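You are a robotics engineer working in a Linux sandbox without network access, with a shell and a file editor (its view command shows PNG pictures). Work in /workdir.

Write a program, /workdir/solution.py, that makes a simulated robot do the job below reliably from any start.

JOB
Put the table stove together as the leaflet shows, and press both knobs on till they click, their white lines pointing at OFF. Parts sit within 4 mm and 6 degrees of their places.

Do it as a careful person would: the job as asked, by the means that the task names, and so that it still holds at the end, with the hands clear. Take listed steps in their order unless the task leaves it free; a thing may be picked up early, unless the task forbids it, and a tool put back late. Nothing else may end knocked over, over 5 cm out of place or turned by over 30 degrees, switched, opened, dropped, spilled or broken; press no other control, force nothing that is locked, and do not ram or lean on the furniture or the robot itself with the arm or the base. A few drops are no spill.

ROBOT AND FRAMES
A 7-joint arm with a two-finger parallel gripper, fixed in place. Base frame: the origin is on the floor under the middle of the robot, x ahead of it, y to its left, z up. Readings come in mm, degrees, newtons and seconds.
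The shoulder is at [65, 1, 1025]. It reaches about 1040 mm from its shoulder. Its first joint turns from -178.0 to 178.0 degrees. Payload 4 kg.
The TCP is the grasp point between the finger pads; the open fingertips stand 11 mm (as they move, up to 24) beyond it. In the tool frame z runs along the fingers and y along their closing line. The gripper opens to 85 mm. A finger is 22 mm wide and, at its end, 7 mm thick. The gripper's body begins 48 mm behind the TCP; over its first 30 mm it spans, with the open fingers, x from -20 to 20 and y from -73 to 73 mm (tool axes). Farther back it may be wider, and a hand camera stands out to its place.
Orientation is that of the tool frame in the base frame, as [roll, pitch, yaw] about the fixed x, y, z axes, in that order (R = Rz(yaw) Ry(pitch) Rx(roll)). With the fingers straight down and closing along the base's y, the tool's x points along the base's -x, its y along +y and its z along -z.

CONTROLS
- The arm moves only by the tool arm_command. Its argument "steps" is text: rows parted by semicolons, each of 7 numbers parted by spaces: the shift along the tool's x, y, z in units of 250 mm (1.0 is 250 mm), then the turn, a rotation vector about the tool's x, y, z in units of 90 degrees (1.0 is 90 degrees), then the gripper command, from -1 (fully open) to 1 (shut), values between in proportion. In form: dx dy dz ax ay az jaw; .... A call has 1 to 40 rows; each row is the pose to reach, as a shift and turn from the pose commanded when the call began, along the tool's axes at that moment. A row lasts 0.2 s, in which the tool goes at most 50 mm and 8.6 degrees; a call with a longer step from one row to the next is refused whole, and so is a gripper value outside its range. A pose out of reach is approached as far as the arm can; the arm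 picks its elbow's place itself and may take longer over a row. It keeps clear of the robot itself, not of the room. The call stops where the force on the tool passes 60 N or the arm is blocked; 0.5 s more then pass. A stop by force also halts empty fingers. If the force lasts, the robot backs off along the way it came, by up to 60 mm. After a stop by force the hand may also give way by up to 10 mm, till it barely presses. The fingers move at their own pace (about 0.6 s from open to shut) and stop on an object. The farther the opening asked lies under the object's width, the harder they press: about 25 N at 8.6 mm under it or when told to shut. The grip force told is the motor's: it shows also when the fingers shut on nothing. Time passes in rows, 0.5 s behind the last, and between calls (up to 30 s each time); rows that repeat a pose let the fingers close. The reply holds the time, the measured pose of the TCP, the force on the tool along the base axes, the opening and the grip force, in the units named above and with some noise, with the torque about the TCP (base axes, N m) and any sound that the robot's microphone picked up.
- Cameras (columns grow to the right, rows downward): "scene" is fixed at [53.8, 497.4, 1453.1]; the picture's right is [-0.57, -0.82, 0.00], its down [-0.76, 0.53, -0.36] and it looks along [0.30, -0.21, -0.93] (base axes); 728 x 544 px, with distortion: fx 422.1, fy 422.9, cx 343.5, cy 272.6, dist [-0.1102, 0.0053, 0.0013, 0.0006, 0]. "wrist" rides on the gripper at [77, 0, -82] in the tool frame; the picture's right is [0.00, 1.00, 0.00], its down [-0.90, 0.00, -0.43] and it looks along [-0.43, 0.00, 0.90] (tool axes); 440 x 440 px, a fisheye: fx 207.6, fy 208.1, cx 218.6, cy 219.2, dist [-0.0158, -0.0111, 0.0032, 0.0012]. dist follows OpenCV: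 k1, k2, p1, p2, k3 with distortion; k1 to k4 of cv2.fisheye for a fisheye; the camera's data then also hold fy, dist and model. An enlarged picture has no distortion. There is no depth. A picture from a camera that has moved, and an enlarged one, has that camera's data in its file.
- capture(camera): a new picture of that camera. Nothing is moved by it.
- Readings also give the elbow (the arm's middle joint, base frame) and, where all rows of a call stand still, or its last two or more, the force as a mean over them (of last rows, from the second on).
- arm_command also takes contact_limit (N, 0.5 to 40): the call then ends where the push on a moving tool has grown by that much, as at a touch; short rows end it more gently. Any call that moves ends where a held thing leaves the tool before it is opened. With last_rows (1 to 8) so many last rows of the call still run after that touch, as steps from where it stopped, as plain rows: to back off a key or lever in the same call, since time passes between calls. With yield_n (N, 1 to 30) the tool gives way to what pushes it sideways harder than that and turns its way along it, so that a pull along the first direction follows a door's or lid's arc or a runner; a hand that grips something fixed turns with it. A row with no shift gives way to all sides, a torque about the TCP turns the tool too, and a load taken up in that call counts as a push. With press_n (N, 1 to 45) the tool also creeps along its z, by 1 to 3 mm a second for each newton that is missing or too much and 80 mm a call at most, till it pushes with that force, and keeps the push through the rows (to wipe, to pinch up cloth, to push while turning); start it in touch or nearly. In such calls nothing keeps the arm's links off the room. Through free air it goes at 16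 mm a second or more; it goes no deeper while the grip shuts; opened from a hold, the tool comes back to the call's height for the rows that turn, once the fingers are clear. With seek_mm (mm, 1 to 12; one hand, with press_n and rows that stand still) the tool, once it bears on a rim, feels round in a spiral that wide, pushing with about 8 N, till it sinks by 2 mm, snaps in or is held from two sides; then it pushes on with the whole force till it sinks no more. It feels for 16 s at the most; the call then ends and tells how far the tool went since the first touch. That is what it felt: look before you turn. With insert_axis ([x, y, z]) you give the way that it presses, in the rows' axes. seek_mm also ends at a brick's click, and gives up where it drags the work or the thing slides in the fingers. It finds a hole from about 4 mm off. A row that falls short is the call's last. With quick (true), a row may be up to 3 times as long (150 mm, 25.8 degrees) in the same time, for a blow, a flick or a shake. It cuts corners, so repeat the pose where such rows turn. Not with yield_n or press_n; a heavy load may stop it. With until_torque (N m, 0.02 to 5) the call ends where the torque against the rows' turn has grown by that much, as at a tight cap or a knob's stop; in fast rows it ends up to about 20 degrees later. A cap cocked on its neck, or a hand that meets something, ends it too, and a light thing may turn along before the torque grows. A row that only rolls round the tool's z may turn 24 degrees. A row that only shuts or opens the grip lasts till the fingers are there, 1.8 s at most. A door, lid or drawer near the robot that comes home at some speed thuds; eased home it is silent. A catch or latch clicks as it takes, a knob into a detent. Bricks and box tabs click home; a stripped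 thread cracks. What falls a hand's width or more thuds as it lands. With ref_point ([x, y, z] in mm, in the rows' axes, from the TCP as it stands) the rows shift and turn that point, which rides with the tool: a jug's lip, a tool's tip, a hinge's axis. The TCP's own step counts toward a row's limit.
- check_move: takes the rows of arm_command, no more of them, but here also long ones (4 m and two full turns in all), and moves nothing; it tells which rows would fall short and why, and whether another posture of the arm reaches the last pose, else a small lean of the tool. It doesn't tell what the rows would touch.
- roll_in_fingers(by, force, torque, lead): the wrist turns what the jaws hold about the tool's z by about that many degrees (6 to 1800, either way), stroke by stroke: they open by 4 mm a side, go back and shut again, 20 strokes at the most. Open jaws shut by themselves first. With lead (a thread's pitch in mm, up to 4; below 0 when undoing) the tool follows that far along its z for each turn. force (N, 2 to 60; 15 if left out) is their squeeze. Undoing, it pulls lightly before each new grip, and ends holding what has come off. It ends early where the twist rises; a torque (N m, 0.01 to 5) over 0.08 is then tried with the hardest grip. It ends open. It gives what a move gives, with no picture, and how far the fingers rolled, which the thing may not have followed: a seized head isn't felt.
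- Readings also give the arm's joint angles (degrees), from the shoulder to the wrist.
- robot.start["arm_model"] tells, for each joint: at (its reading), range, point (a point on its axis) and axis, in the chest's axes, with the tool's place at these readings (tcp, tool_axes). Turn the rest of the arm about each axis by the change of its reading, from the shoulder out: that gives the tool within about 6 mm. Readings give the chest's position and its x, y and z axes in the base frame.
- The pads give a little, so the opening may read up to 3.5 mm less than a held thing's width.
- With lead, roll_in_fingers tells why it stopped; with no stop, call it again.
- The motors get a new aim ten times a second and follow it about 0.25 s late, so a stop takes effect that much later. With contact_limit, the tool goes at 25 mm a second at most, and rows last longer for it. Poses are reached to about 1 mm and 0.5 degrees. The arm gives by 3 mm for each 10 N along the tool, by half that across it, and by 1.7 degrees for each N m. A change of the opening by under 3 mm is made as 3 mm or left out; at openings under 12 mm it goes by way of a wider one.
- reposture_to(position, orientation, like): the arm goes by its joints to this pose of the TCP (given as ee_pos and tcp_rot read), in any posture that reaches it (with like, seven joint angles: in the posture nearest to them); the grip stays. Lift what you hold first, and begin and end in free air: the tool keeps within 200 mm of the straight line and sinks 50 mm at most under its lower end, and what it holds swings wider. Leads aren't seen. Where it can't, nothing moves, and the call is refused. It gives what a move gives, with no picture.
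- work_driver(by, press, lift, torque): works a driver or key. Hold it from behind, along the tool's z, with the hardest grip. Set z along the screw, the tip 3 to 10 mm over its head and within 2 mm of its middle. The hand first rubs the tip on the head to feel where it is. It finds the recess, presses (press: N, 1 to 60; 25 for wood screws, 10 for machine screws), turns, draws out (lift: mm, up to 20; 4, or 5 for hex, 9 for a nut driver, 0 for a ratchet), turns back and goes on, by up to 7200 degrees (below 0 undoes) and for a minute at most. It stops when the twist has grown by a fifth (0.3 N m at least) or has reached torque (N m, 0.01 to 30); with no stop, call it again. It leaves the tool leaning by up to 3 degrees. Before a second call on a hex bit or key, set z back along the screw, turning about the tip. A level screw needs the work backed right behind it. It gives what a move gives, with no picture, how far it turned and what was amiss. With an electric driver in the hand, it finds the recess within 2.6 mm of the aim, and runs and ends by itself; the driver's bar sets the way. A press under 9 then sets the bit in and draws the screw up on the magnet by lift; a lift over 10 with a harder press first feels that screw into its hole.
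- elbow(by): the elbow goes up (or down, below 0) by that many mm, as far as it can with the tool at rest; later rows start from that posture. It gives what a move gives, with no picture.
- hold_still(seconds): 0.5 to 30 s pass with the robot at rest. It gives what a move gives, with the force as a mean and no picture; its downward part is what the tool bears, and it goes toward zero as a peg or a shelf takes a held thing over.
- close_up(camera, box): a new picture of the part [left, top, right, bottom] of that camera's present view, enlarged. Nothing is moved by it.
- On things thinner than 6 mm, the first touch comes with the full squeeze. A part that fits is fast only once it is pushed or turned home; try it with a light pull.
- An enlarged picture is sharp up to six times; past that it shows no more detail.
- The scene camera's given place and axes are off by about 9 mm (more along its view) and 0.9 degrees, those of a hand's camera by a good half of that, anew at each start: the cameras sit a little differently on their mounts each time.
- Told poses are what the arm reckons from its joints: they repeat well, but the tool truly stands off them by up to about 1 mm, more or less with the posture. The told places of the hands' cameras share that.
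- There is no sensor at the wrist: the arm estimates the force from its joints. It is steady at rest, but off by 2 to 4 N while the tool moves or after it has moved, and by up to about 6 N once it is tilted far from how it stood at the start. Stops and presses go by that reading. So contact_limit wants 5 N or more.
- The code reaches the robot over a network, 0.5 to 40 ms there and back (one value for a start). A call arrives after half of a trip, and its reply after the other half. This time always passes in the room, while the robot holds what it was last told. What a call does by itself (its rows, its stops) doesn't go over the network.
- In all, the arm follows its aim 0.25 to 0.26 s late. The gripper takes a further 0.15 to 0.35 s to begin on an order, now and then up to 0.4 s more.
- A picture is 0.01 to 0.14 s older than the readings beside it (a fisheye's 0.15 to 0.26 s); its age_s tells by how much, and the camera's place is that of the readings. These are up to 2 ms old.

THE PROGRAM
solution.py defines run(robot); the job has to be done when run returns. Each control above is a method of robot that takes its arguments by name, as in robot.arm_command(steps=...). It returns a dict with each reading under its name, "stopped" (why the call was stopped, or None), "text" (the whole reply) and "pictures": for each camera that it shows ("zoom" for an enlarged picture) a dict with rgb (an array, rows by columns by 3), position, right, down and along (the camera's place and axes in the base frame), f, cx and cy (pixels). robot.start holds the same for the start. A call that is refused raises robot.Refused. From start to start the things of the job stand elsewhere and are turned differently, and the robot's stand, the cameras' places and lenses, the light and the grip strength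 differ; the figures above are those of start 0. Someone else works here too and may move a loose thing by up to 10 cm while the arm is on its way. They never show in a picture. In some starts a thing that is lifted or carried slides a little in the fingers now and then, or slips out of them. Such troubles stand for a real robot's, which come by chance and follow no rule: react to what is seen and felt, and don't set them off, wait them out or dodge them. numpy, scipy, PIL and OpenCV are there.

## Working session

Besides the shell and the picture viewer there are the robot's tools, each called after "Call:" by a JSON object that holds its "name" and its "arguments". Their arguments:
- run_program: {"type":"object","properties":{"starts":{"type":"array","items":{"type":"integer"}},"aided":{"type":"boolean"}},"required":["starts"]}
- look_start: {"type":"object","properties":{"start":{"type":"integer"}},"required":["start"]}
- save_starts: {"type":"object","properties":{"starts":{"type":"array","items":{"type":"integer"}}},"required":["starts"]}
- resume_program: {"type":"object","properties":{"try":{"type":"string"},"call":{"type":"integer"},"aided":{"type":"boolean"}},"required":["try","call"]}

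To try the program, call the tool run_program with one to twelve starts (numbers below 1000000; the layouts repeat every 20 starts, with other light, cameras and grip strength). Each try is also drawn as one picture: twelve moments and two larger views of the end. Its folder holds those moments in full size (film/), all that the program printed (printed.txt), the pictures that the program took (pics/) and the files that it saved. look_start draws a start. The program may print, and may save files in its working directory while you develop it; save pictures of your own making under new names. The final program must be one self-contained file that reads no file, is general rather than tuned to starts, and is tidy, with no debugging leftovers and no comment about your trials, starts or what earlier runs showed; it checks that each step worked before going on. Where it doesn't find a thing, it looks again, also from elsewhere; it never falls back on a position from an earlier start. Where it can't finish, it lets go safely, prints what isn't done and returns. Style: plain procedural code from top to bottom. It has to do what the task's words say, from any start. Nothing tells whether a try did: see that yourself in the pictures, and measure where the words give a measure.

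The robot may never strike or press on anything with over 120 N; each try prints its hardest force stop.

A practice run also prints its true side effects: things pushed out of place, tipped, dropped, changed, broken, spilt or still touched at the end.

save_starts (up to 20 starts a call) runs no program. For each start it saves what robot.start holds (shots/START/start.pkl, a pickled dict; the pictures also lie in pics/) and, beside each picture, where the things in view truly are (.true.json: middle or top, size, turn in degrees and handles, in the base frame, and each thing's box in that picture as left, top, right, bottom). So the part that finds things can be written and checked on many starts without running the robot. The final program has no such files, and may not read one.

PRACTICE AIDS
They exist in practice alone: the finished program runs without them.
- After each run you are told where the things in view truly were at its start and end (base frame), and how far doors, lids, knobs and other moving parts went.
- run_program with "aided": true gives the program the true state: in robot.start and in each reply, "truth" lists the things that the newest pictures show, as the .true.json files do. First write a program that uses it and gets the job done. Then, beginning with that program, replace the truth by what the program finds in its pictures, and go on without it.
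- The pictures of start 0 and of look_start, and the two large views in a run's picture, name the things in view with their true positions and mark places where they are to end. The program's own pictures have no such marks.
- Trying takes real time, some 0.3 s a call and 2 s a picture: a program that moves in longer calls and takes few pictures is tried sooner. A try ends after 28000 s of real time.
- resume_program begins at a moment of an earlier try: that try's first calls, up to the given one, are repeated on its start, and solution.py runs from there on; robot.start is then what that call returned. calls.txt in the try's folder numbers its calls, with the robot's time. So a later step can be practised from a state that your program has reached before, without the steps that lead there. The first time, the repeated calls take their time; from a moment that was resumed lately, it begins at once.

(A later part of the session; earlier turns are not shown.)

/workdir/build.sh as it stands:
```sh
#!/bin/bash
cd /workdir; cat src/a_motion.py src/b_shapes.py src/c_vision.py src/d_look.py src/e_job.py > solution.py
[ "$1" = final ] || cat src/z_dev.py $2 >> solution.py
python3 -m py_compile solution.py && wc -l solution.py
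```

Call:
{"name": "run_program", "arguments": {"starts": [0,2,4,6,7,9,10,12], "aided": true}}

```text
start 0: the program ran to its end; ended at 407 s after 362 calls; force stops 0; side effects: ts cup large on the floor; picture: runs/016_start0/film.png
truly, at the start (base frame, mm): table stove middle [508.0, 479.0, 782.0], turned -46.0 degrees; drip tray middle [117.0, 695.0, 746.0], turned -61.0 degrees; large burner cup middle [173.0, 529.0, 756.0], turned 41.0 degrees; large burner head middle [257.0, 424.0, 749.0], turned -8.0 degrees; pan support middle [256.0, 853.0, 772.0], turned 63.0 degrees; drip tray middle [677.0, 94.0, 746.0], turned 42.0 degrees; small burner cup middle [504.0, 183.0, 756.0], turned 35.0 degrees; small burner head middle [433.0, 224.0, 749.0], turned -37.0 degrees; pan support middle [908.0, 300.0, 772.0], turned 52.0 degrees; simmer cap middle [286.0, 691.0, 749.0], turned -103.0 degrees; stove knob middle [328.0, 349.0, 753.0], turned 32.0 degrees; stove knob middle [393.0, 293.0, 753.0], turned 82.0 degrees
truly, at the end (base frame, mm): table stove middle [508.0, 479.0, 782.0], turned -46.0 degrees; drip tray middle [616.0, 411.0, 816.0], turned -140.0 degrees; large burner cup middle [-557.0, 378.0, 16.0], turned -129.0 degrees; large burner head middle [257.0, 424.0, 749.0], turned -8.0 degrees; pan support middle [256.0, 853.0, 772.0], turned 63.0 degrees; drip tray middle [428.0, 605.0, 816.0], turned 85.0 degrees; small burner cup middle [504.0, 182.0, 756.0], turned 35.0 degrees; small burner head middle [433.0, 224.0, 749.0], turned -37.0 degrees; pan support middle [908.0, 300.0, 772.0], turned 52.0 degrees; simmer cap middle [286.0, 691.0, 749.0], turned -103.0 degrees; stove knob middle [328.0, 349.0, 753.0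], turned 32.0 degrees; stove knob middle [393.0, 293.0, 753.0], turned 82.0 degrees; stove leaflet middle [765.0, 670.0, 873.0], turned -48.0 degrees
Not done: large cup, small cup, large head, small head, cap, support, support, knob, knob

start 2: the program ran to its end; ended at 224 s after 174 calls; force stops 0; side effects: none; picture: runs/016_start2/film.png
truly, at the start (base frame, mm): table stove middle [455.0, 521.0, 782.0], turned -52.0 degrees; drip tray middle [-27.0, 720.0, 746.0], turned -144.0 degrees; large burner cup middle [82.0, 563.0, 756.0], turned -86.0 degrees; large burner head middle [164.0, 476.0, 749.0], turned -63.0 degrees; pan support middle [214.0, 857.0, 772.0], turned -27.0 degrees; drip tray middle [631.0, 18.0, 746.0], turned -9.0 degrees; small burner cup middle [540.0, 133.0, 756.0], turned 158.0 degrees; small burner head middle [407.0, 263.0, 749.0], turned -45.0 degrees; pan support middle [828.0, 237.0, 772.0], turned 154.0 degrees; simmer cap middle [205.0, 413.0, 749.0], turned -61.0 degrees; stove knob middle [259.0, 345.0, 753.0], turned -153.0 degrees; stove knob middle [329.0, 309.0, 753.0], turned -75.0 degrees
truly, at the end (base frame, mm): table stove middle [455.0, 521.0, 782.0], turned -52.0 degrees; drip tray middle [139.0, 638.0, 783.0], turned -138.0 degrees; large burner cup middle [82.0, 563.0, 756.0], turned -86.0 degrees; large burner head middle [164.0, 476.0, 749.0], turned -63.0 degrees; pan support middle [214.0, 857.0, 772.0], turned -27.0 degrees; drip tray middle [390.0, 655.0, 816.0], turned 47.0 degrees; small burner cup middle [540.0, 133.0, 756.0], turned 158.0 degrees; small burner head middle [407.0, 263.0, 749.0], turned -45.0 degrees; pan support middle [828.0, 237.0, 772.0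], turned 154.0 degrees; simmer cap middle [205.0, 413.0, 749.0], turned -61.0 degrees; stove knob middle [259.0, 345.0, 753.0], turned -153.0 degrees; stove knob middle [329.0, 309.0, 753.0], turned -75.0 degrees; stove leaflet middle [674.0, 720.0, 873.0], turned -47.0 degrees
Not done: tray, large cup, small cup, large head, small head, cap, support, support, knob, knob

start 4: the program ran to its end; ended at 268 s after 209 calls; force stops 0; side effects: none; picture: runs/016_start4/film.png
truly, at the start (base frame, mm): table stove middle [444.0, 446.0, 782.0], turned -46.0 degrees; drip tray middle [51.0, 601.0, 746.0], turned 122.0 degrees; large burner cup middle [153.0, 458.0, 756.0], turned 62.0 degrees; large burner head middle [243.0, 357.0, 749.0], turned -69.0 degrees; pan support middle [304.0, 848.0, 772.0], turned -39.0 degrees; drip tray middle [635.0, -26.0, 746.0], turned -27.0 degrees; small burner cup middle [440.0, 99.0, 756.0], turned 87.0 degrees; small burner head middle [368.0, 157.0, 749.0], turned -31.0 degrees; pan support middle [755.0, 168.0, 772.0], turned -30.0 degrees; simmer cap middle [189.0, 306.0, 749.0], turned -48.0 degrees; stove knob middle [236.0, 243.0, 753.0], turned 110.0 degrees; stove knob middle [320.0, 219.0, 753.0], turned -50.0 degrees
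truly, at the end (base frame, mm): table stove middle [444.0, 446.0, 782.0], turned -46.0 degrees; drip tray middle [271.0, 387.0, 798.0], turned 98.0 degrees; large burner cup middle [153.0, 458.0, 756.0], turned 62.0 degrees; large burner head middle [243.0, 357.0, 749.0], turned -69.0 degrees; pan support middle [304.0, 848.0, 772.0], turned -39.0 degrees; drip tray middle [364.0, 572.0, 816.0], turned 6.0 degrees; small burner cup middle [440.0, 99.0, 756.0], turned 87.0 degrees; small burner head middle [368.0, 157.0, 749.0], turned -31.0 degrees; pan support middle [755.0, 168.0, 772.0], turned -30.0 degrees; simmer cap middle [189.0, 306.0, 749.0], turned -48.0 degrees; stove knob middle [236.0, 243.0, 753.0], turned 110.0 degrees; stove knob middle [320.0, 219.0, 753.0], turned -50.0 degrees
Not done: tray, large cup, small cup, large head, small head, cap, support, support, knob, knob

start 6: the program ran to its end; ended at 225 s after 169 calls; force stops 0; side effects: none; picture: runs/016_start6/film.png
truly, at the start (base frame, mm): table stove middle [540.0, 508.0, 782.0], turned -43.0 degrees; drip tray middle [108.0, 678.0, 746.0], turned 22.0 degrees; large burner cup middle [227.0, 452.0, 756.0], turned 43.0 degrees; large burner head middle [351.0, 387.0, 749.0], turned 47.0 degrees; pan support middle [292.0, 836.0, 772.0], turned 164.0 degrees; drip tray middle [691.0, 21.0, 746.0], turned 91.0 degrees; small burner cup middle [564.0, 160.0, 756.0], turned -59.0 degrees; small burner head middle [505.0, 206.0, 749.0], turned 144.0 degrees; pan support middle [911.0, 257.0, 772.0], turned -167.0 degrees; simmer cap middle [424.0, 333.0, 749.0], turned 123.0 degrees; stove knob middle [373.0, 274.0, 753.0], turned 179.0 degrees;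 stove knob middle [497.0, 288.0, 753.0], turned -48.0 degrees
truly, at the end (base frame, mm): table stove middle [540.0, 508.0, 782.0], turned -43.0 degrees; drip tray middle [241.0, 597.0, 796.0], turned -1.0 degrees; large burner cup middle [227.0, 452.0, 756.0], turned 43.0 degrees; large burner head middle [351.0, 387.0, 749.0], turned 47.0 degrees; pan support middle [292.0, 836.0, 772.0], turned 164.0 degrees; drip tray middle [455.0, 630.0, 816.0], turned 147.0 degrees; small burner cup middle [564.0, 160.0, 756.0], turned -59.0 degrees; pan support middle [911.0, 257.0, 772.0], turned -167.0 degrees; simmer cap middle [424.0, 333.0, 749.0], turned 123.0 degrees; stove knob middle [373.0, 274.0, 753.0], turned 179.0 degrees; stove knob middle [497.0, 288.0, 753.0], turned -48.0 degrees; stove leaflet middle [747.0, 713.0, 873.0], turned -52.0 degrees
Not done: tray, large cup, small cup, large head, small head, cap, support, support, knob, knob

start 7: the program ran to its end; ended at 269 s after 221 calls; force stops 0; side effects: none; picture: runs/016_start7/film.png
truly, at the start (base frame, mm): table stove middle [476.0, 511.0, 782.0], turned -49.0 degrees; drip tray middle [34.0, 665.0, 746.0], turned -136.0 degrees; large burner cup middle [118.0, 529.0, 756.0], turned -45.0 degrees; large burner head middle [233.0, 445.0, 749.0], turned -16.0 degrees; pan support middle [189.0, 805.0, 772.0], turned -20.0 degrees; drip tray middle [678.0, 97.0, 746.0], turned -150.0 degrees; small burner cup middle [520.0, 181.0, 756.0], turned 2.0 degrees; small burner head middle [419.0, 206.0, 749.0], turned -45.0 degrees; pan support middle [874.0, 261.0, 772.0], turned 102.0 degrees; simmer cap middle [282.0, 392.0, 749.0], turned 91.0 degrees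; stove knob middle [337.0, 338.0, 753.0], turned -39.0 degrees; stove knob middle [360.0, 268.0, 753.0], turned 69.0 degrees
truly, at the end (base frame, mm): table stove middle [476.0, 511.0, 782.0], turned -49.0 degrees; drip tray middle [161.0, 602.0, 785.0], turned -136.0 degrees; large burner cup middle [118.0, 528.0, 756.0], turned -44.0 degrees; large burner head middle [233.0, 445.0, 749.0], turned -16.0 degrees; pan support middle [189.0, 805.0, 772.0], turned -20.0 degrees; drip tray middle [402.0, 640.0, 816.0], turned -104.0 degrees; small burner cup middle [520.0, 181.0, 756.0], turned 2.0 degrees; small burner head middle [419.0, 206.0, 749.0], turned -45.0 degrees; pan support middle [874.0, 261.0, 772.0], turned 102.0 degrees; simmer cap middle [282.0, 392.0, 749.0], turned 91.0 degrees; stove knob middle [337.0, 338.0, 753.0], turned -39.0 degrees; stove knob middle [360.0, 268.0, 753.0], turned 69.0 degrees; stove leaflet middle [651.0, 756.0, 873.0], turned -51.0 degrees
Not done: tray, large cup, small cup, large head, small head, cap, support, support, knob, knob

start 9: the program ran to its end; ended at 564 s after 495 calls; force stops 0; side effects: none; picture: runs/016_start9/film.png
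truly, at the start (base frame, mm): table stove middle [569.0, 458.0, 782.0], turned -46.0 degrees; drip tray middle [138.0, 674.0, 746.0], turned -101.0 degrees; large burner cup middle [233.0, 509.0, 756.0], turned -71.0 degrees; large burner head middle [330.0, 397.0, 749.0], turned -114.0 degrees; pan support middle [300.0, 844.0, 772.0], turned 82.0 degrees; drip tray middle [750.0, 88.0, 746.0], turned -23.0 degrees; small burner cup middle [538.0, 188.0, 756.0], turned -99.0 degrees; small burner head middle [852.0, 279.0, 749.0], turned 110.0 degrees; pan support middle [969.0, 194.0, 772.0], turned -32.0 degrees; simmer cap middle [305.0, 319.0, 749.0], turned -121.0 degrees; stove knob middle [381.0, 310.0, 753.0], turned -26.0 degrees; stove knob middle [450.0, 264.0, 753.0], turned -140.0 degrees
truly, at the end (base frame, mm): table stove middle [570.0, 458.0, 782.0], turned -46.0 degrees; drip tray middle [677.0, 390.0, 816.0], turned -145.0 degrees; large burner cup middle [490.0, 584.0, 828.0], turned -88.0 degrees; large burner head middle [490.0, 585.0, 847.0], turned -122.0 degrees; pan support middle [300.0, 844.0, 772.0], turned 82.0 degrees; drip tray middle [489.0, 584.0, 816.0], turned 17.0 degrees; small burner cup middle [677.0, 390.0, 828.0], turned 142.0 degrees; small burner head middle [811.0, 207.0, 749.0], turned -29.0 degrees; pan support middle [969.0, 194.0, 772.0], turned -32.0 degrees; simmer cap middle [305.0, 319.0, 749.0], turned -121.0 degrees; stove knob middle [381.0, 310.0, 753.0], turned -26.0 degrees; stove knob middle [430.0, 278.0, 753.0], turned -100.0 degrees; stove leaflet middle [713.0, 708.0, 873.0], turned -44.0 degrees
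Not done: small head, cap, support, support, knob, knob

start 10: the program ran to its end; ended at 429 s after 370 calls; force stops 0; side effects: none; picture: runs/016_start10/film.png
truly, at the start (base frame, mm): table stove middle [378.0, 494.0, 782.0], turned -41.0 degrees; drip tray middle [-85.0, 709.0, 746.0], turned 116.0 degrees; large burner cup middle [17.0, 522.0, 756.0], turned 154.0 degrees; large burner head middle [93.0, 448.0, 749.0], turned -55.0 degrees; pan support middle [147.0, 836.0, 772.0], turned -51.0 degrees; drip tray middle [535.0, 114.0, 746.0], turned -52.0 degrees; small burner cup middle [379.0, 139.0, 756.0], turned -95.0 degrees; small burner head middle [344.0, 235.0, 749.0], turned 13.0 degrees; pan support middle [682.0, 218.0, 772.0], turned -47.0 degrees; simmer cap middle [169.0, 408.0, 749.0], turned -150.0 degrees; stove knob middle [189.0, 339.0, 753.0], turned -35.0 degrees; stove knob middle [249.0, 291.0, 753.0], turned 148.0 degrees
truly, at the end (base frame, mm): table stove middle [378.0, 494.0, 782.0], turned -41.0 degrees; drip tray middle [492.0, 436.0, 816.0], turned 64.0 degrees; large burner cup middle [287.0, 613.0, 828.0], turned 7.0 degrees; large burner head middle [93.0, 448.0, 749.0], turned -55.0 degrees; pan support middle [147.0, 836.0, 772.0], turned -51.0 degrees; drip tray middle [287.0, 613.0, 816.0], turned -2.0 degrees; small burner cup middle [399.0, 216.0, 758.0], turned -84.0 degrees; small burner head middle [344.0, 235.0, 749.0], turned 13.0 degrees; pan support middle [682.0, 218.0, 772.0], turned -47.0 degrees; simmer cap middle [169.0, 408.0, 749.0], turned -150.0 degrees; stove knob middle [189.0, 339.0, 753.0], turned -35.0 degrees; stove knob middle [249.0, 291.0, 753.0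], turned 148.0 degrees
Not done: small cup, large head, small head, cap, support, support, knob, knob

start 12: the program ran to its end; ended at 226 s after 171 calls; force stops 0; side effects: none; picture: runs/016_start12/film.png
truly, at the start (base frame, mm): table stove middle [498.0, 456.0, 782.0], turned -49.0 degrees; drip tray middle [56.0, 621.0, 746.0], turned -34.0 degrees; large burner cup middle [138.0, 499.0, 756.0], turned -47.0 degrees; large burner head middle [205.0, 414.0, 749.0], turned -39.0 degrees; pan support middle [241.0, 772.0, 772.0], turned 70.0 degrees; drip tray middle [694.0, 52.0, 746.0], turned 137.0 degrees; small burner cup middle [516.0, 137.0, 756.0], turned -40.0 degrees; small burner head middle [455.0, 195.0, 749.0], turned 175.0 degrees; pan support middle [829.0, 239.0, 772.0], turned 129.0 degrees; simmer cap middle [261.0, 361.0, 749.0], turned 67.0 degrees; stove knob middle [334.0, 338.0, 753.0], turned 15.0 degrees; stove knob middle [361.0, 239.0, 753.0], turned -71.0 degrees
truly, at the end (base frame, mm): table stove middle [498.0, 456.0, 782.0], turned -49.0 degrees; drip tray middle [216.0, 567.0, 797.0], turned -42.0 degrees; large burner cup middle [138.0, 498.0, 756.0], turned -47.0 degrees; large burner head middle [205.0, 414.0, 749.0], turned -39.0 degrees; pan support middle [241.0, 772.0, 772.0], turned 70.0 degrees; drip tray middle [427.0, 586.0, 816.0], turned -175.0 degrees; small burner cup middle [516.0, 137.0, 756.0], turned -40.0 degrees; small burner head middle [455.0, 195.0, 749.0], turned 175.0 degrees; pan support middle [829.0, 239.0, 772.0], turned 129.0 degrees; simmer cap middle [261.0, 361.0, 749.0], turned 67.0 degrees; stove knob middle [334.0, 338.0, 753.0], turned 15.0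 degrees; stove knob middle [361.0, 239.0, 753.0], turned -71.0 degrees; stove leaflet middle [723.0, 645.0, 873.0], turned -38.0 degrees
Not done: tray, large cup, small cup, large head, small head, cap, support, support, knob, knob
```

```bash
cd /workdir; for d in runs/016_*; do echo $d; grep -h "DROP" $d/log.txt | cut -c1-150; done
```

```text
runs/016_start0
  [83 p30] DROP tray from [-136.  -80.   29.] to (array([-196.,  -89.,    6.]), 'tilt', 0, 'foot', 0)
  [159 p46] DROP tray from [ 34. -81.  29.] to (array([-40., -86.,   6.]), 'tilt', 0, 'foot', 0)
  [224 p59] DROP large cup from [-188. -121.   30.] to (array([-660., -834., -794.]), 'tilt', 180, 'foot', -810)
runs/016_start10
  [84 p30] DROP tray from [-304. -109.   29.] to (array([-343., -113.,  -64.]), 'tilt', 0, 'foot', -70)
  [149 p45] DROP tray from [-344. -112.   31.] to (array([-345., -112.,  -64.]), 'tilt', 0, 'foot', -70)
  [217 p59] DROP large cup from [-206. -134.   30.] to (array([-230., -165.,  -51.]), 'tilt', 12, 'foot', -75)
  [293 p76] DROP small cup from [ 193. -163.   30.] to (array([ 209., -198.,  -52.]), 'tilt', 52, 'foot', -84)
runs/016_start12
  [85 p30] DROP tray from [-202. -125.   30.] to (array([-258., -143.,    4.]), 'tilt', 32, 'foot', -51)
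runs/016_start2
  [86 p30] DROP tray from [-238. -152.   31.] to (array([-274., -182.,  -28.]), 'tilt', 37, 'foot', -82)
runs/016_start4
  [86 p30] DROP tray from [-320. -155.   30.] to (array([-344., -161.,  -63.]), 'tilt', 0, 'foot', -69)
  [151 p44] DROP tray from [  5. -99.  30.] to (array([ -67., -164.,  -11.]), 'tilt', 32, 'foot', -68)
runs/016_start6
  [86 p30] DROP tray from [-197. -104.   30.] to (array([-262., -140.,  -13.]), 'tilt', 55, 'foot', -76)
runs/016_start7
  [91 p33] DROP tray from [106. -92.  31.] to (array([141., -95.,   6.]), 'tilt', 0, 'foot', 0)
  [162 p51] DROP tray from [-208. -155.   29.] to (array([-266., -177.,  -25.]), 'tilt', 39, 'foot', -81)
runs/016_start9
  [86 p30] DROP tray from [-199.  -98.   29.] to (array([-257., -113.,    7.]), 'tilt', 0, 'foot', 1)
  [154 p44] DROP tray from [-144. -101.   30.] to (array([-203., -108.,    7.]), 'tilt', 0, 'foot', 1)
  [224 p59] DROP large cup from [-157.  -80.   30.] to (array([-186., -118.,   17.]), 'tilt', 0, 'foot', 1)
  [310 p81] DROP small cup from [ 126. -204.   30.] to (array([  27., -161.,  -53.]), 'tilt', 0, 'foot', -69)
  [380 p96] DROP large head from [-116. -156.   50.] to (array([ -75., -207.,  -60.]), 'tilt', 0, 'foot', -69)
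  [444 p111] DROP small head from [241.  31.  50.] to (array([360.,  -1., -60.]), 'tilt', 180, 'foot', -69)
```

```bash
cd /workdir && ./build.sh
```

```text
1160 solution.py
```

Call:
{"name": "run_program", "arguments": {"starts": [100,101,102,103,104,105,106,107,108,109,110,111]}}

```text
start 100: the program ran to its end; ended at 514 s after 434 calls; force stops 0; side effects: none; picture: runs/017_start100/film.png
truly, at the start (base frame, mm): table stove middle [508.0, 479.0, 782.0], turned -46.0 degrees; drip tray middle [117.0, 695.0, 746.0], turned -61.0 degrees; large burner cup middle [173.0, 529.0, 756.0], turned 41.0 degrees; large burner head middle [257.0, 424.0, 749.0], turned -8.0 degrees; pan support middle [256.0, 853.0, 772.0], turned 63.0 degrees; drip tray middle [677.0, 94.0, 746.0], turned 42.0 degrees; small burner cup middle [504.0, 183.0, 756.0], turned 35.0 degrees; small burner head middle [433.0, 224.0, 749.0], turned -37.0 degrees; pan support middle [908.0, 300.0, 772.0], turned 52.0 degrees; simmer cap middle [286.0, 691.0, 749.0], turned -103.0 degrees; stove knob middle [328.0, 349.0, 753.0], turned 32.0 degrees; stove knob middle [393.0, 293.0, 753.0], turned 82.0 degrees
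truly, at the end (base frame, mm): table stove middle [508.0, 479.0, 782.0], turned -46.0 degrees; drip tray middle [427.0, 604.0, 816.0], turned -92.0 degrees; large burner cup middle [427.0, 604.0, 828.0], turned 25.0 degrees; large burner head middle [428.0, 605.0, 847.0], turned -9.0 degrees; pan support middle [427.0, 605.0, 842.0], turned 44.0 degrees; drip tray middle [616.0, 412.0, 816.0], turned 64.0 degrees; small burner cup middle [616.0, 412.0, 828.0], turned 43.0 degrees; small burner head middle [616.0, 412.0, 847.0], turned -30.0 degrees; pan support middle [616.0, 412.0, 842.0], turned 44.0 degrees; simmer cap middle [428.0, 605.0, 858.0], turned -178.0 degrees; stove knob middle [401.0, 453.0, 824.0], turned -45.0 degrees; stove knob middle [464.0, 388.0, 824.0], turned -45.0 degrees; stove leaflet middle [765.0, 670.0, 873.0], turned -48.0 degrees
The stove is put together, with both knobs at OFF.

start 101: the program ran to its end; ended at 497 s after 440 calls; force stops 0; side effects: none; picture: runs/017_start101/film.png
truly, at the start (base frame, mm): table stove middle [423.0, 499.0, 782.0], turned -40.0 degrees; drip tray middle [-18.0, 665.0, 746.0], turned -177.0 degrees; large burner cup middle [71.0, 495.0, 756.0], turned -31.0 degrees; large burner head middle [122.0, 425.0, 749.0], turned -42.0 degrees; pan support middle [190.0, 820.0, 772.0], turned 51.0 degrees; drip tray middle [604.0, 68.0, 746.0], turned 95.0 degrees; small burner cup middle [454.0, 123.0, 756.0], turned -146.0 degrees; small burner head middle [398.0, 235.0, 749.0], turned -29.0 degrees; pan support middle [754.0, 249.0, 772.0], turned -26.0 degrees; simmer cap middle [279.0, 329.0, 749.0], turned -105.0 degrees; stove knob middle [206.0, 382.0, 753.0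], turned -58.0 degrees; stove knob middle [344.0, 288.0, 753.0], turned -70.0 degrees
truly, at the end (base frame, mm): table stove middle [423.0, 499.0, 782.0], turned -40.0 degrees; drip tray middle [330.0, 615.0, 816.0], turned -176.0 degrees; large burner cup middle [329.0, 615.0, 828.0], turned -61.0 degrees; large burner head middle [330.0, 615.0, 847.0], turned -57.0 degrees; pan support middle [329.0, 616.0, 842.0], turned 50.0 degrees; drip tray middle [538.0, 443.0, 816.0], turned 133.0 degrees; small burner cup middle [538.0, 443.0, 828.0], turned -124.0 degrees; small burner head middle [538.0, 444.0, 847.0], turned -21.0 degrees; pan support middle [537.0, 444.0, 842.0], turned -40.0 degrees; simmer cap middle [330.0, 616.0, 858.0], turned -88.0 degrees; stove knob middle [319.0, 462.0, 824.0], turned -39.0 degrees; stove knob middle [389.0, 404.0, 824.0], turned -40.0 degrees; stove leaflet middle [596.0, 758.0, 873.0], turned -47.0 degrees
The stove is put together, with both knobs at OFF.

start 102: the program ran to its end; ended at 550 s after 475 calls; force stops 0; side effects: none; picture: runs/017_start102/film.png
truly, at the start (base frame, mm): table stove middle [455.0, 521.0, 782.0], turned -52.0 degrees; drip tray middle [-27.0, 720.0, 746.0], turned -144.0 degrees; large burner cup middle [82.0, 563.0, 756.0], turned -86.0 degrees; large burner head middle [164.0, 476.0, 749.0], turned -63.0 degrees; pan support middle [214.0, 857.0, 772.0], turned -27.0 degrees; drip tray middle [631.0, 18.0, 746.0], turned -9.0 degrees; small burner cup middle [540.0, 133.0, 756.0], turned 158.0 degrees; small burner head middle [407.0, 263.0, 749.0], turned -45.0 degrees; pan support middle [828.0, 237.0, 772.0], turned 154.0 degrees; simmer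 cap middle [205.0, 413.0, 749.0], turned -61.0 degrees; stove knob middle [259.0, 345.0, 753.0], turned -153.0 degrees; stove knob middle [329.0, 309.0, 753.0], turned -75.0 degrees
truly, at the end (base frame, mm): table stove middle [455.0, 521.0, 782.0], turned -52.0 degrees; drip tray middle [390.0, 656.0, 816.0], turned -148.0 degrees; large burner cup middle [389.0, 655.0, 828.0], turned -106.0 degrees; large burner head middle [389.0, 655.0, 847.0], turned -47.0 degrees; pan support middle [390.0, 655.0, 842.0], turned -53.0 degrees; drip tray middle [554.0, 439.0, 816.0], turned 10.0 degrees; small burner cup middle [553.0, 441.0, 828.0], turned 178.0 degrees; small burner head middle [553.0, 441.0, 847.0], turned -40.0 degrees; pan support middle [554.0, 440.0, 842.0], turned -143.0 degrees; simmer cap middle [389.0, 656.0, 858.0], turned -65.0 degrees; stove knob middle [345.0, 507.0, 824.0], turned -52.0 degrees; stove knob middle [400.0, 436.0, 824.0], turned -52.0 degrees; stove leaflet middle [674.0, 720.0, 873.0], turned -47.0 degrees
The stove is put together, with both knobs at OFF.

start 103: the program ran to its end; ended at 527 s after 464 calls; force stops 0; side effects: none; picture: runs/017_start103/film.png
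truly, at the start (base frame, mm): table stove middle [452.0, 430.0, 782.0], turned -45.0 degrees; drip tray middle [74.0, 676.0, 746.0], turned -147.0 degrees; large burner cup middle [123.0, 487.0, 756.0], turned -61.0 degrees; large burner head middle [190.0, 425.0, 749.0], turned -56.0 degrees; pan support middle [243.0, 811.0, 772.0], turned 88.0 degrees; drip tray middle [674.0, 0.0, 746.0], turned -93.0 degrees; small burner cup middle [493.0, 81.0, 756.0], turned -113.0 degrees; small burner head middle [429.0, 171.0, 749.0], turned -118.0 degrees; pan support middle [895.0, 233.0, 772.0], turned -17.0 degrees; simmer cap middle [329.0, 312.0, 749.0], turned -148.0 degrees; stove knob middle [241.0, 362.0, 753.0], turned -127.0 degrees; stove knob middle [335.0, 228.0, 753.0], turned -20.0 degrees
truly, at the end (base frame, mm): table stove middle [452.0, 430.0, 782.0], turned -45.0 degrees; drip tray middle [371.0, 556.0, 816.0], turned -145.0 degrees; large burner cup middle [370.0, 555.0, 828.0], turned -60.0 degrees; large burner head middle [370.0, 556.0, 847.0], turned -54.0 degrees; pan support middle [371.0, 557.0, 842.0], turned 134.0 degrees; drip tray middle [560.0, 364.0, 816.0], turned -71.0 degrees; small burner cup middle [560.0, 363.0, 828.0], turned -90.0 degrees; small burner head middle [561.0, 363.0, 847.0], turned -112.0 degrees; pan support middle [561.0, 363.0, 842.0], turned -46.0 degrees; simmer cap middle [371.0, 556.0, 858.0], turned -131.0 degrees; stove knob middle [345.0, 404.0, 824.0], turned -46.0 degrees; stove knob middle [408.0, 339.0, 824.0], turned -46.0 degrees
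The stove is put together, with both knobs at OFF.

start 104: the program ran to its end; ended at 519 s after 448 calls; force stops 0; side effects: none; picture: runs/017_start104/film.png
truly, at the start (base frame, mm): table stove middle [444.0, 445.0, 782.0], turned -46.0 degrees; drip tray middle [51.0, 601.0, 746.0], turned 122.0 degrees; large burner cup middle [153.0, 458.0, 756.0], turned 62.0 degrees; large burner head middle [243.0, 357.0, 749.0], turned -69.0 degrees; pan support middle [304.0, 848.0, 772.0], turned -40.0 degrees; drip tray middle [635.0, -26.0, 746.0], turned -27.0 degrees; small burner cup middle [440.0, 99.0, 756.0], turned 87.0 degrees; small burner head middle [368.0, 156.0, 749.0], turned -31.0 degrees; pan support middle [755.0, 168.0, 772.0], turned -30.0 degrees; simmer cap middle [190.0, 305.0, 749.0], turned -48.0 degrees; stove knob middle [236.0, 243.0, 753.0], turned 110.0 degrees; stove knob middle [320.0, 218.0, 753.0], turned -50.0 degrees
truly, at the end (base frame, mm): table stove middle [444.0, 445.0, 782.0], turned -46.0 degrees; drip tray middle [366.0, 571.0, 816.0], turned 96.0 degrees; large burner cup middle [365.0, 571.0, 828.0], turned 50.0 degrees; large burner head middle [365.0, 571.0, 847.0], turned -66.0 degrees; pan support middle [365.0, 572.0, 842.0], turned -46.0 degrees; drip tray middle [553.0, 376.0, 816.0], turned -18.0 degrees; small burner cup middle [552.0, 377.0, 828.0], turned 110.0 degrees; small burner head middle [552.0, 376.0, 847.0], turned -23.0 degrees; pan support middle [552.0, 377.0, 842.0], turned -46.0 degrees; simmer cap middle [366.0, 572.0, 858.0], turned -61.0 degrees; stove knob middle [400.0, 355.0, 824.0], turned -46.0 degrees; stove knob middle [337.0, 420.0, 824.0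], turned -46.0 degrees
The stove is put together, with both knobs at OFF.

start 105: the program ran to its end; ended at 535 s after 460 calls; force stops 0; side effects: none; picture: runs/017_start105/film.png
truly, at the start (base frame, mm): table stove middle [592.0, 456.0, 782.0], turned 137.0 degrees; drip tray middle [121.0, 649.0, 746.0], turned -33.0 degrees; large burner cup middle [240.0, 503.0, 756.0], turned 66.0 degrees; large burner head middle [290.0, 417.0, 749.0], turned -65.0 degrees; pan support middle [376.0, 809.0, 772.0], turned 64.0 degrees; drip tray middle [767.0, 69.0, 746.0], turned -108.0 degrees; small burner cup middle [374.0, 279.0, 756.0], turned 137.0 degrees; small burner head middle [475.0, 197.0, 749.0], turned -91.0 degrees; pan support middle [927.0, 210.0, 772.0], turned 61.0 degrees; simmer cap middle [432.0, 308.0, 749.0], turned -138.0 degrees; stove knob middle [393.0, 378.0, 753.0], turned 130.0 degrees; stove knob middle [532.0, 246.0, 753.0], turned -60.0 degrees
truly, at the end (base frame, mm): table stove middle [592.0, 456.0, 782.0], turned 137.0 degrees; drip tray middle [481.0, 518.0, 816.0], turned -44.0 degrees; large burner cup middle [678.0, 335.0, 828.0], turned 19.0 degrees; large burner head middle [679.0, 335.0, 847.0], turned -100.0 degrees; pan support middle [480.0, 519.0, 842.0], turned 47.0 degrees; drip tray middle [679.0, 335.0, 816.0], turned -82.0 degrees; small burner cup middle [480.0, 519.0, 828.0], turned 141.0 degrees; small burner head middle [480.0, 519.0, 847.0], turned -72.0 degrees; pan support middle [679.0, 334.0, 842.0], turned 47.0 degrees; simmer cap middle [679.0, 335.0, 858.0], turned -158.0 degrees; stove knob middle [631.0, 549.0, 824.0], turned 137.0 degrees; stove knob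 middle [697.0, 488.0, 824.0], turned 137.0 degrees; stove leaflet middle [791.0, 670.0, 873.0], turned -53.0 degrees
The stove is put together, with both knobs at OFF.

start 106: the program ran to its end; ended at 547 s after 480 calls; force stops 0; side effects: none; picture: runs/017_start106/film.png
truly, at the start (base frame, mm): table stove middle [540.0, 508.0, 782.0], turned -43.0 degrees; drip tray middle [108.0, 678.0, 746.0], turned 22.0 degrees; large burner cup middle [227.0, 452.0, 756.0], turned 43.0 degrees; large burner head middle [351.0, 387.0, 749.0], turned 47.0 degrees; pan support middle [292.0, 836.0, 772.0], turned 164.0 degrees; drip tray middle [691.0, 21.0, 746.0], turned 91.0 degrees; small burner cup middle [564.0, 160.0, 756.0], turned -59.0 degrees; small burner head middle [505.0, 206.0, 749.0], turned 144.0 degrees; pan support middle [911.0, 257.0, 772.0], turned -167.0 degrees; simmer cap middle [424.0, 333.0, 749.0], turned 123.0 degrees; stove knob middle [373.0, 274.0, 753.0], turned 179.0 degrees; stove knob middle [497.0, 288.0, 753.0], turned -48.0 degrees
truly, at the end (base frame, mm): table stove middle [540.0, 508.0, 782.0], turned -43.0 degrees; drip tray middle [455.0, 629.0, 816.0], turned 3.0 degrees; large burner cup middle [455.0, 630.0, 828.0], turned 24.0 degrees; large burner head middle [455.0, 630.0, 847.0], turned 58.0 degrees; pan support middle [455.0, 630.0, 842.0], turned 136.0 degrees; drip tray middle [652.0, 444.0, 816.0], turned 126.0 degrees; small burner cup middle [651.0, 445.0, 828.0], turned -40.0 degrees; small burner head middle [651.0, 445.0, 847.0], turned 150.0 degrees; pan support middle [652.0, 445.0, 842.0], turned 137.0 degrees; simmer cap middle [455.0, 630.0, 858.0], turned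 135.0 degrees; stove knob middle [500.0, 415.0, 824.0], turned -43.0 degrees; stove knob middle [434.0, 477.0, 824.0], turned -44.0 degrees; stove leaflet middle [747.0, 713.0, 873.0], turned -52.0 degrees
The stove is put together, with both knobs at OFF.

start 107: the program ran to its end; ended at 529 s after 450 calls; force stops 0; side effects: none; picture: runs/017_start107/film.png
truly, at the start (base frame, mm): table stove middle [476.0, 511.0, 782.0], turned -49.0 degrees; drip tray middle [34.0, 665.0, 746.0], turned -136.0 degrees; large burner cup middle [118.0, 529.0, 756.0], turned -45.0 degrees; large burner head middle [233.0, 445.0, 749.0], turned -16.0 degrees; pan support middle [189.0, 805.0, 772.0], turned -20.0 degrees; drip tray middle [678.0, 97.0, 746.0], turned -150.0 degrees; small burner cup middle [520.0, 181.0, 756.0], turned 2.0 degrees; small burner head middle [419.0, 206.0, 749.0], turned -45.0 degrees; pan support middle [874.0, 261.0, 772.0], turned 102.0 degrees; simmer cap middle [282.0, 392.0, 749.0], turned 91.0 degrees; stove knob middle [337.0, 338.0, 753.0], turned -39.0 degrees; stove knob middle [360.0, 268.0, 753.0], turned 69.0 degrees
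truly, at the end (base frame, mm): table stove middle [476.0, 511.0, 782.0], turned -49.0 degrees; drip tray middle [403.0, 640.0, 816.0], turned -163.0 degrees; large burner cup middle [402.0, 640.0, 828.0], turned -70.0 degrees; large burner head middle [402.0, 641.0, 847.0], turned -25.0 degrees; pan support middle [402.0, 641.0, 842.0], turned -49.0 degrees; drip tray middle [581.0, 438.0, 816.0], turned -125.0 degrees; small burner cup middle [581.0, 438.0, 828.0], turned 16.0 degrees; small burner head middle [580.0, 438.0, 847.0], turned -31.0 degrees; pan support middle [582.0, 440.0, 842.0], turned 40.0 degrees; simmer cap middle [402.0, 641.0, 858.0], turned 96.0 degrees; stove knob middle [427.0, 423.0, 824.0], turned -49.0 degrees; stove knob middle [368.0, 490.0, 824.0], turned -48.0 degrees; stove leaflet middle [651.0, 756.0, 873.0], turned -51.0 degrees
The stove is put together, with both knobs at OFF.

start 108: the program ran to its end; ended at 523 s after 470 calls; force stops 0; side effects: none; picture: runs/017_start108/film.png
truly, at the start (base frame, mm): table stove middle [503.0, 438.0, 782.0], turned -51.0 degrees; drip tray middle [83.0, 589.0, 746.0], turned 166.0 degrees; large burner cup middle [179.0, 433.0, 756.0], turned -43.0 degrees; large burner head middle [242.0, 378.0, 749.0], turned -30.0 degrees; pan support middle [264.0, 812.0, 772.0], turned 1.0 degrees; drip tray middle [683.0, 35.0, 746.0], turned 171.0 degrees; small burner cup middle [510.0, 109.0, 756.0], turned -133.0 degrees; small burner head middle [454.0, 175.0, 749.0], turned -38.0 degrees; pan support middle [870.0, 187.0, 772.0], turned -102.0 degrees; simmer cap middle [305.0, 309.0, 749.0], turned -49.0 degrees; stove knob middle [366.0, 289.0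, 753.0], turned -29.0 degrees; stove knob middle [414.0, 236.0, 753.0], turned -75.0 degrees
truly, at the end (base frame, mm): table stove middle [503.0, 438.0, 782.0], turned -51.0 degrees; drip tray middle [434.0, 570.0, 816.0], turned 137.0 degrees; large burner cup middle [434.0, 570.0, 828.0], turned -70.0 degrees; large burner head middle [435.0, 570.0, 847.0], turned -42.0 degrees; pan support middle [434.0, 571.0, 842.0], turned 39.0 degrees; drip tray middle [605.0, 360.0, 816.0], turned -164.0 degrees; small burner cup middle [605.0, 361.0, 828.0], turned -109.0 degrees; small burner head middle [605.0, 361.0, 847.0], turned -28.0 degrees; pan support middle [606.0, 360.0, 842.0], turned -141.0 degrees; simmer cap middle [435.0, 570.0, 858.0], turned -31.0 degrees; stove knob middle [394.0, 421.0, 824.0], turned -51.0 degrees; stove knob middle [451.0, 352.0, 824.0], turned -51.0 degrees
The stove is put together, with both knobs at OFF.

start 109: the program ran to its end; ended at 542 s after 480 calls; force stops 0; side effects: none; picture: runs/017_start109/film.png
truly, at the start (base frame, mm): table stove middle [569.0, 458.0, 782.0], turned -46.0 degrees; drip tray middle [138.0, 674.0, 746.0], turned -101.0 degrees; large burner cup middle [233.0, 509.0, 756.0], turned -71.0 degrees; large burner head middle [330.0, 397.0, 749.0], turned -114.0 degrees; pan support middle [299.0, 844.0, 772.0], turned 82.0 degrees; drip tray middle [750.0, 89.0, 746.0], turned -23.0 degrees; small burner cup middle [538.0, 188.0, 756.0], turned -99.0 degrees; small burner head middle [852.0, 279.0, 749.0], turned 110.0 degrees; pan support middle [969.0, 194.0, 772.0], turned -32.0 degrees; simmer cap middle [305.0, 319.0, 749.0], turned -121.0 degrees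; stove knob middle [381.0, 311.0, 753.0], turned -26.0 degrees; stove knob middle [450.0, 264.0, 753.0], turned -140.0 degrees
truly, at the end (base frame, mm): table stove middle [569.0, 458.0, 782.0], turned -46.0 degrees; drip tray middle [490.0, 582.0, 816.0], turned -136.0 degrees; large burner cup middle [489.0, 585.0, 828.0], turned -92.0 degrees; large burner head middle [490.0, 584.0, 847.0], turned -118.0 degrees; pan support middle [490.0, 583.0, 842.0], turned 134.0 degrees; drip tray middle [678.0, 390.0, 816.0], turned -5.0 degrees; small burner cup middle [677.0, 390.0, 828.0], turned -81.0 degrees; small burner head middle [678.0, 390.0, 847.0], turned 108.0 degrees; pan support middle [679.0, 390.0, 842.0], turned -46.0 degrees; simmer cap middle [490.0, 584.0, 858.0], turned -127.0 degrees; stove knob middle [462.0, 433.0, 824.0], turned -46.0 degrees; stove knob middle [525.0, 368.0, 824.0], turned -46.0 degrees; stove leaflet middle [713.0, 708.0, 873.0], turned -44.0 degrees
The stove is put together, with both knobs at OFF.

start 110: the program ran to its end; ended at 529 s after 463 calls; force stops 0; side effects: none; picture: runs/017_start110/film.png
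truly, at the start (base frame, mm): table stove middle [378.0, 494.0, 782.0], turned -41.0 degrees; drip tray middle [-85.0, 709.0, 746.0], turned 116.0 degrees; large burner cup middle [17.0, 522.0, 756.0], turned 154.0 degrees; large burner head middle [93.0, 448.0, 749.0], turned -55.0 degrees; pan support middle [147.0, 836.0, 772.0], turned -51.0 degrees; drip tray middle [535.0, 114.0, 746.0], turned -52.0 degrees; small burner cup middle [379.0, 139.0, 756.0], turned -95.0 degrees; small burner head middle [344.0, 235.0, 749.0], turned 13.0 degrees; pan support middle [682.0, 218.0, 772.0], turned -47.0 degrees; simmer cap middle [169.0, 408.0, 749.0], turned -150.0 degrees; stove knob middle [189.0, 339.0, 753.0], turned -35.0 degrees; stove knob middle [249.0, 291.0, 753.0], turned 148.0 degrees
truly, at the end (base frame, mm): table stove middle [378.0, 494.0, 782.0], turned -41.0 degrees; drip tray middle [288.0, 613.0, 816.0], turned 106.0 degrees; large burner cup middle [287.0, 613.0, 828.0], turned 129.0 degrees; large burner head middle [287.0, 613.0, 847.0], turned -65.0 degrees; pan support middle [147.0, 836.0, 772.0], turned -51.0 degrees; drip tray middle [492.0, 437.0, 816.0], turned -29.0 degrees; small burner cup middle [492.0, 436.0, 828.0], turned -69.0 degrees; small burner head middle [492.0, 436.0, 847.0], turned 36.0 degrees; pan support middle [682.0, 218.0, 772.0], turned -47.0 degrees; simmer cap middle [210.0, 419.0, 749.0], turned 10.0 degrees; stove knob middle [189.0, 339.0, 753.0], turned -35.0 degrees; stove knob middle [249.0, 291.0, 753.0], turned 148.0 degrees
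Not done: cap, support, support, knob, knob

start 111: the program ran to its end; ended at 514 s after 452 calls; force stops 0; side effects: none; picture: runs/017_start111/film.png
truly, at the start (base frame, mm): table stove middle [545.0, 402.0, 782.0], turned -45.0 degrees; drip tray middle [46.0, 647.0, 746.0], turned -136.0 degrees; large burner cup middle [126.0, 536.0, 756.0], turned 49.0 degrees; large burner head middle [246.0, 417.0, 749.0], turned -141.0 degrees; pan support middle [311.0, 841.0, 772.0], turned -67.0 degrees; drip tray middle [694.0, -64.0, 746.0], turned 73.0 degrees; small burner cup middle [629.0, 66.0, 756.0], turned 141.0 degrees; small burner head middle [553.0, 130.0, 749.0], turned 99.0 degrees; pan support middle [880.0, 159.0, 772.0], turned -82.0 degrees; simmer cap middle [225.0, 324.0, 749.0], turned 34.0 degrees; stove knob middle [316.0, 370.0, 753.0], turned -51.0 degrees; stove knob middle [401.0, 243.0, 753.0], turned -113.0 degrees
truly, at the end (base frame, mm): table stove middle [545.0, 402.0, 782.0], turned -45.0 degrees; drip tray middle [462.0, 525.0, 816.0], turned -143.0 degrees; large burner cup middle [463.0, 526.0, 828.0], turned 11.0 degrees; large burner head middle [463.0, 527.0, 847.0], turned -149.0 degrees; pan support middle [462.0, 526.0, 842.0], turned -45.0 degrees; drip tray middle [655.0, 336.0, 816.0], turned 73.0 degrees; small burner cup middle [654.0, 336.0, 828.0], turned 126.0 degrees; small burner head middle [654.0, 336.0, 847.0], turned 98.0 degrees; pan support middle [655.0, 336.0, 842.0], turned -135.0 degrees; simmer cap middle [463.0, 527.0, 858.0], turned 27.0 degrees; stove knob middle [438.0, 374.0, 824.0], turned -45.0 degrees; stove knob middle [502.0, 311.0, 824.0], turned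 -45.0 degrees; stove leaflet middle [743.0, 598.0, 873.0], turned -41.0 degrees
The stove is put together, with both knobs at OFF.
```

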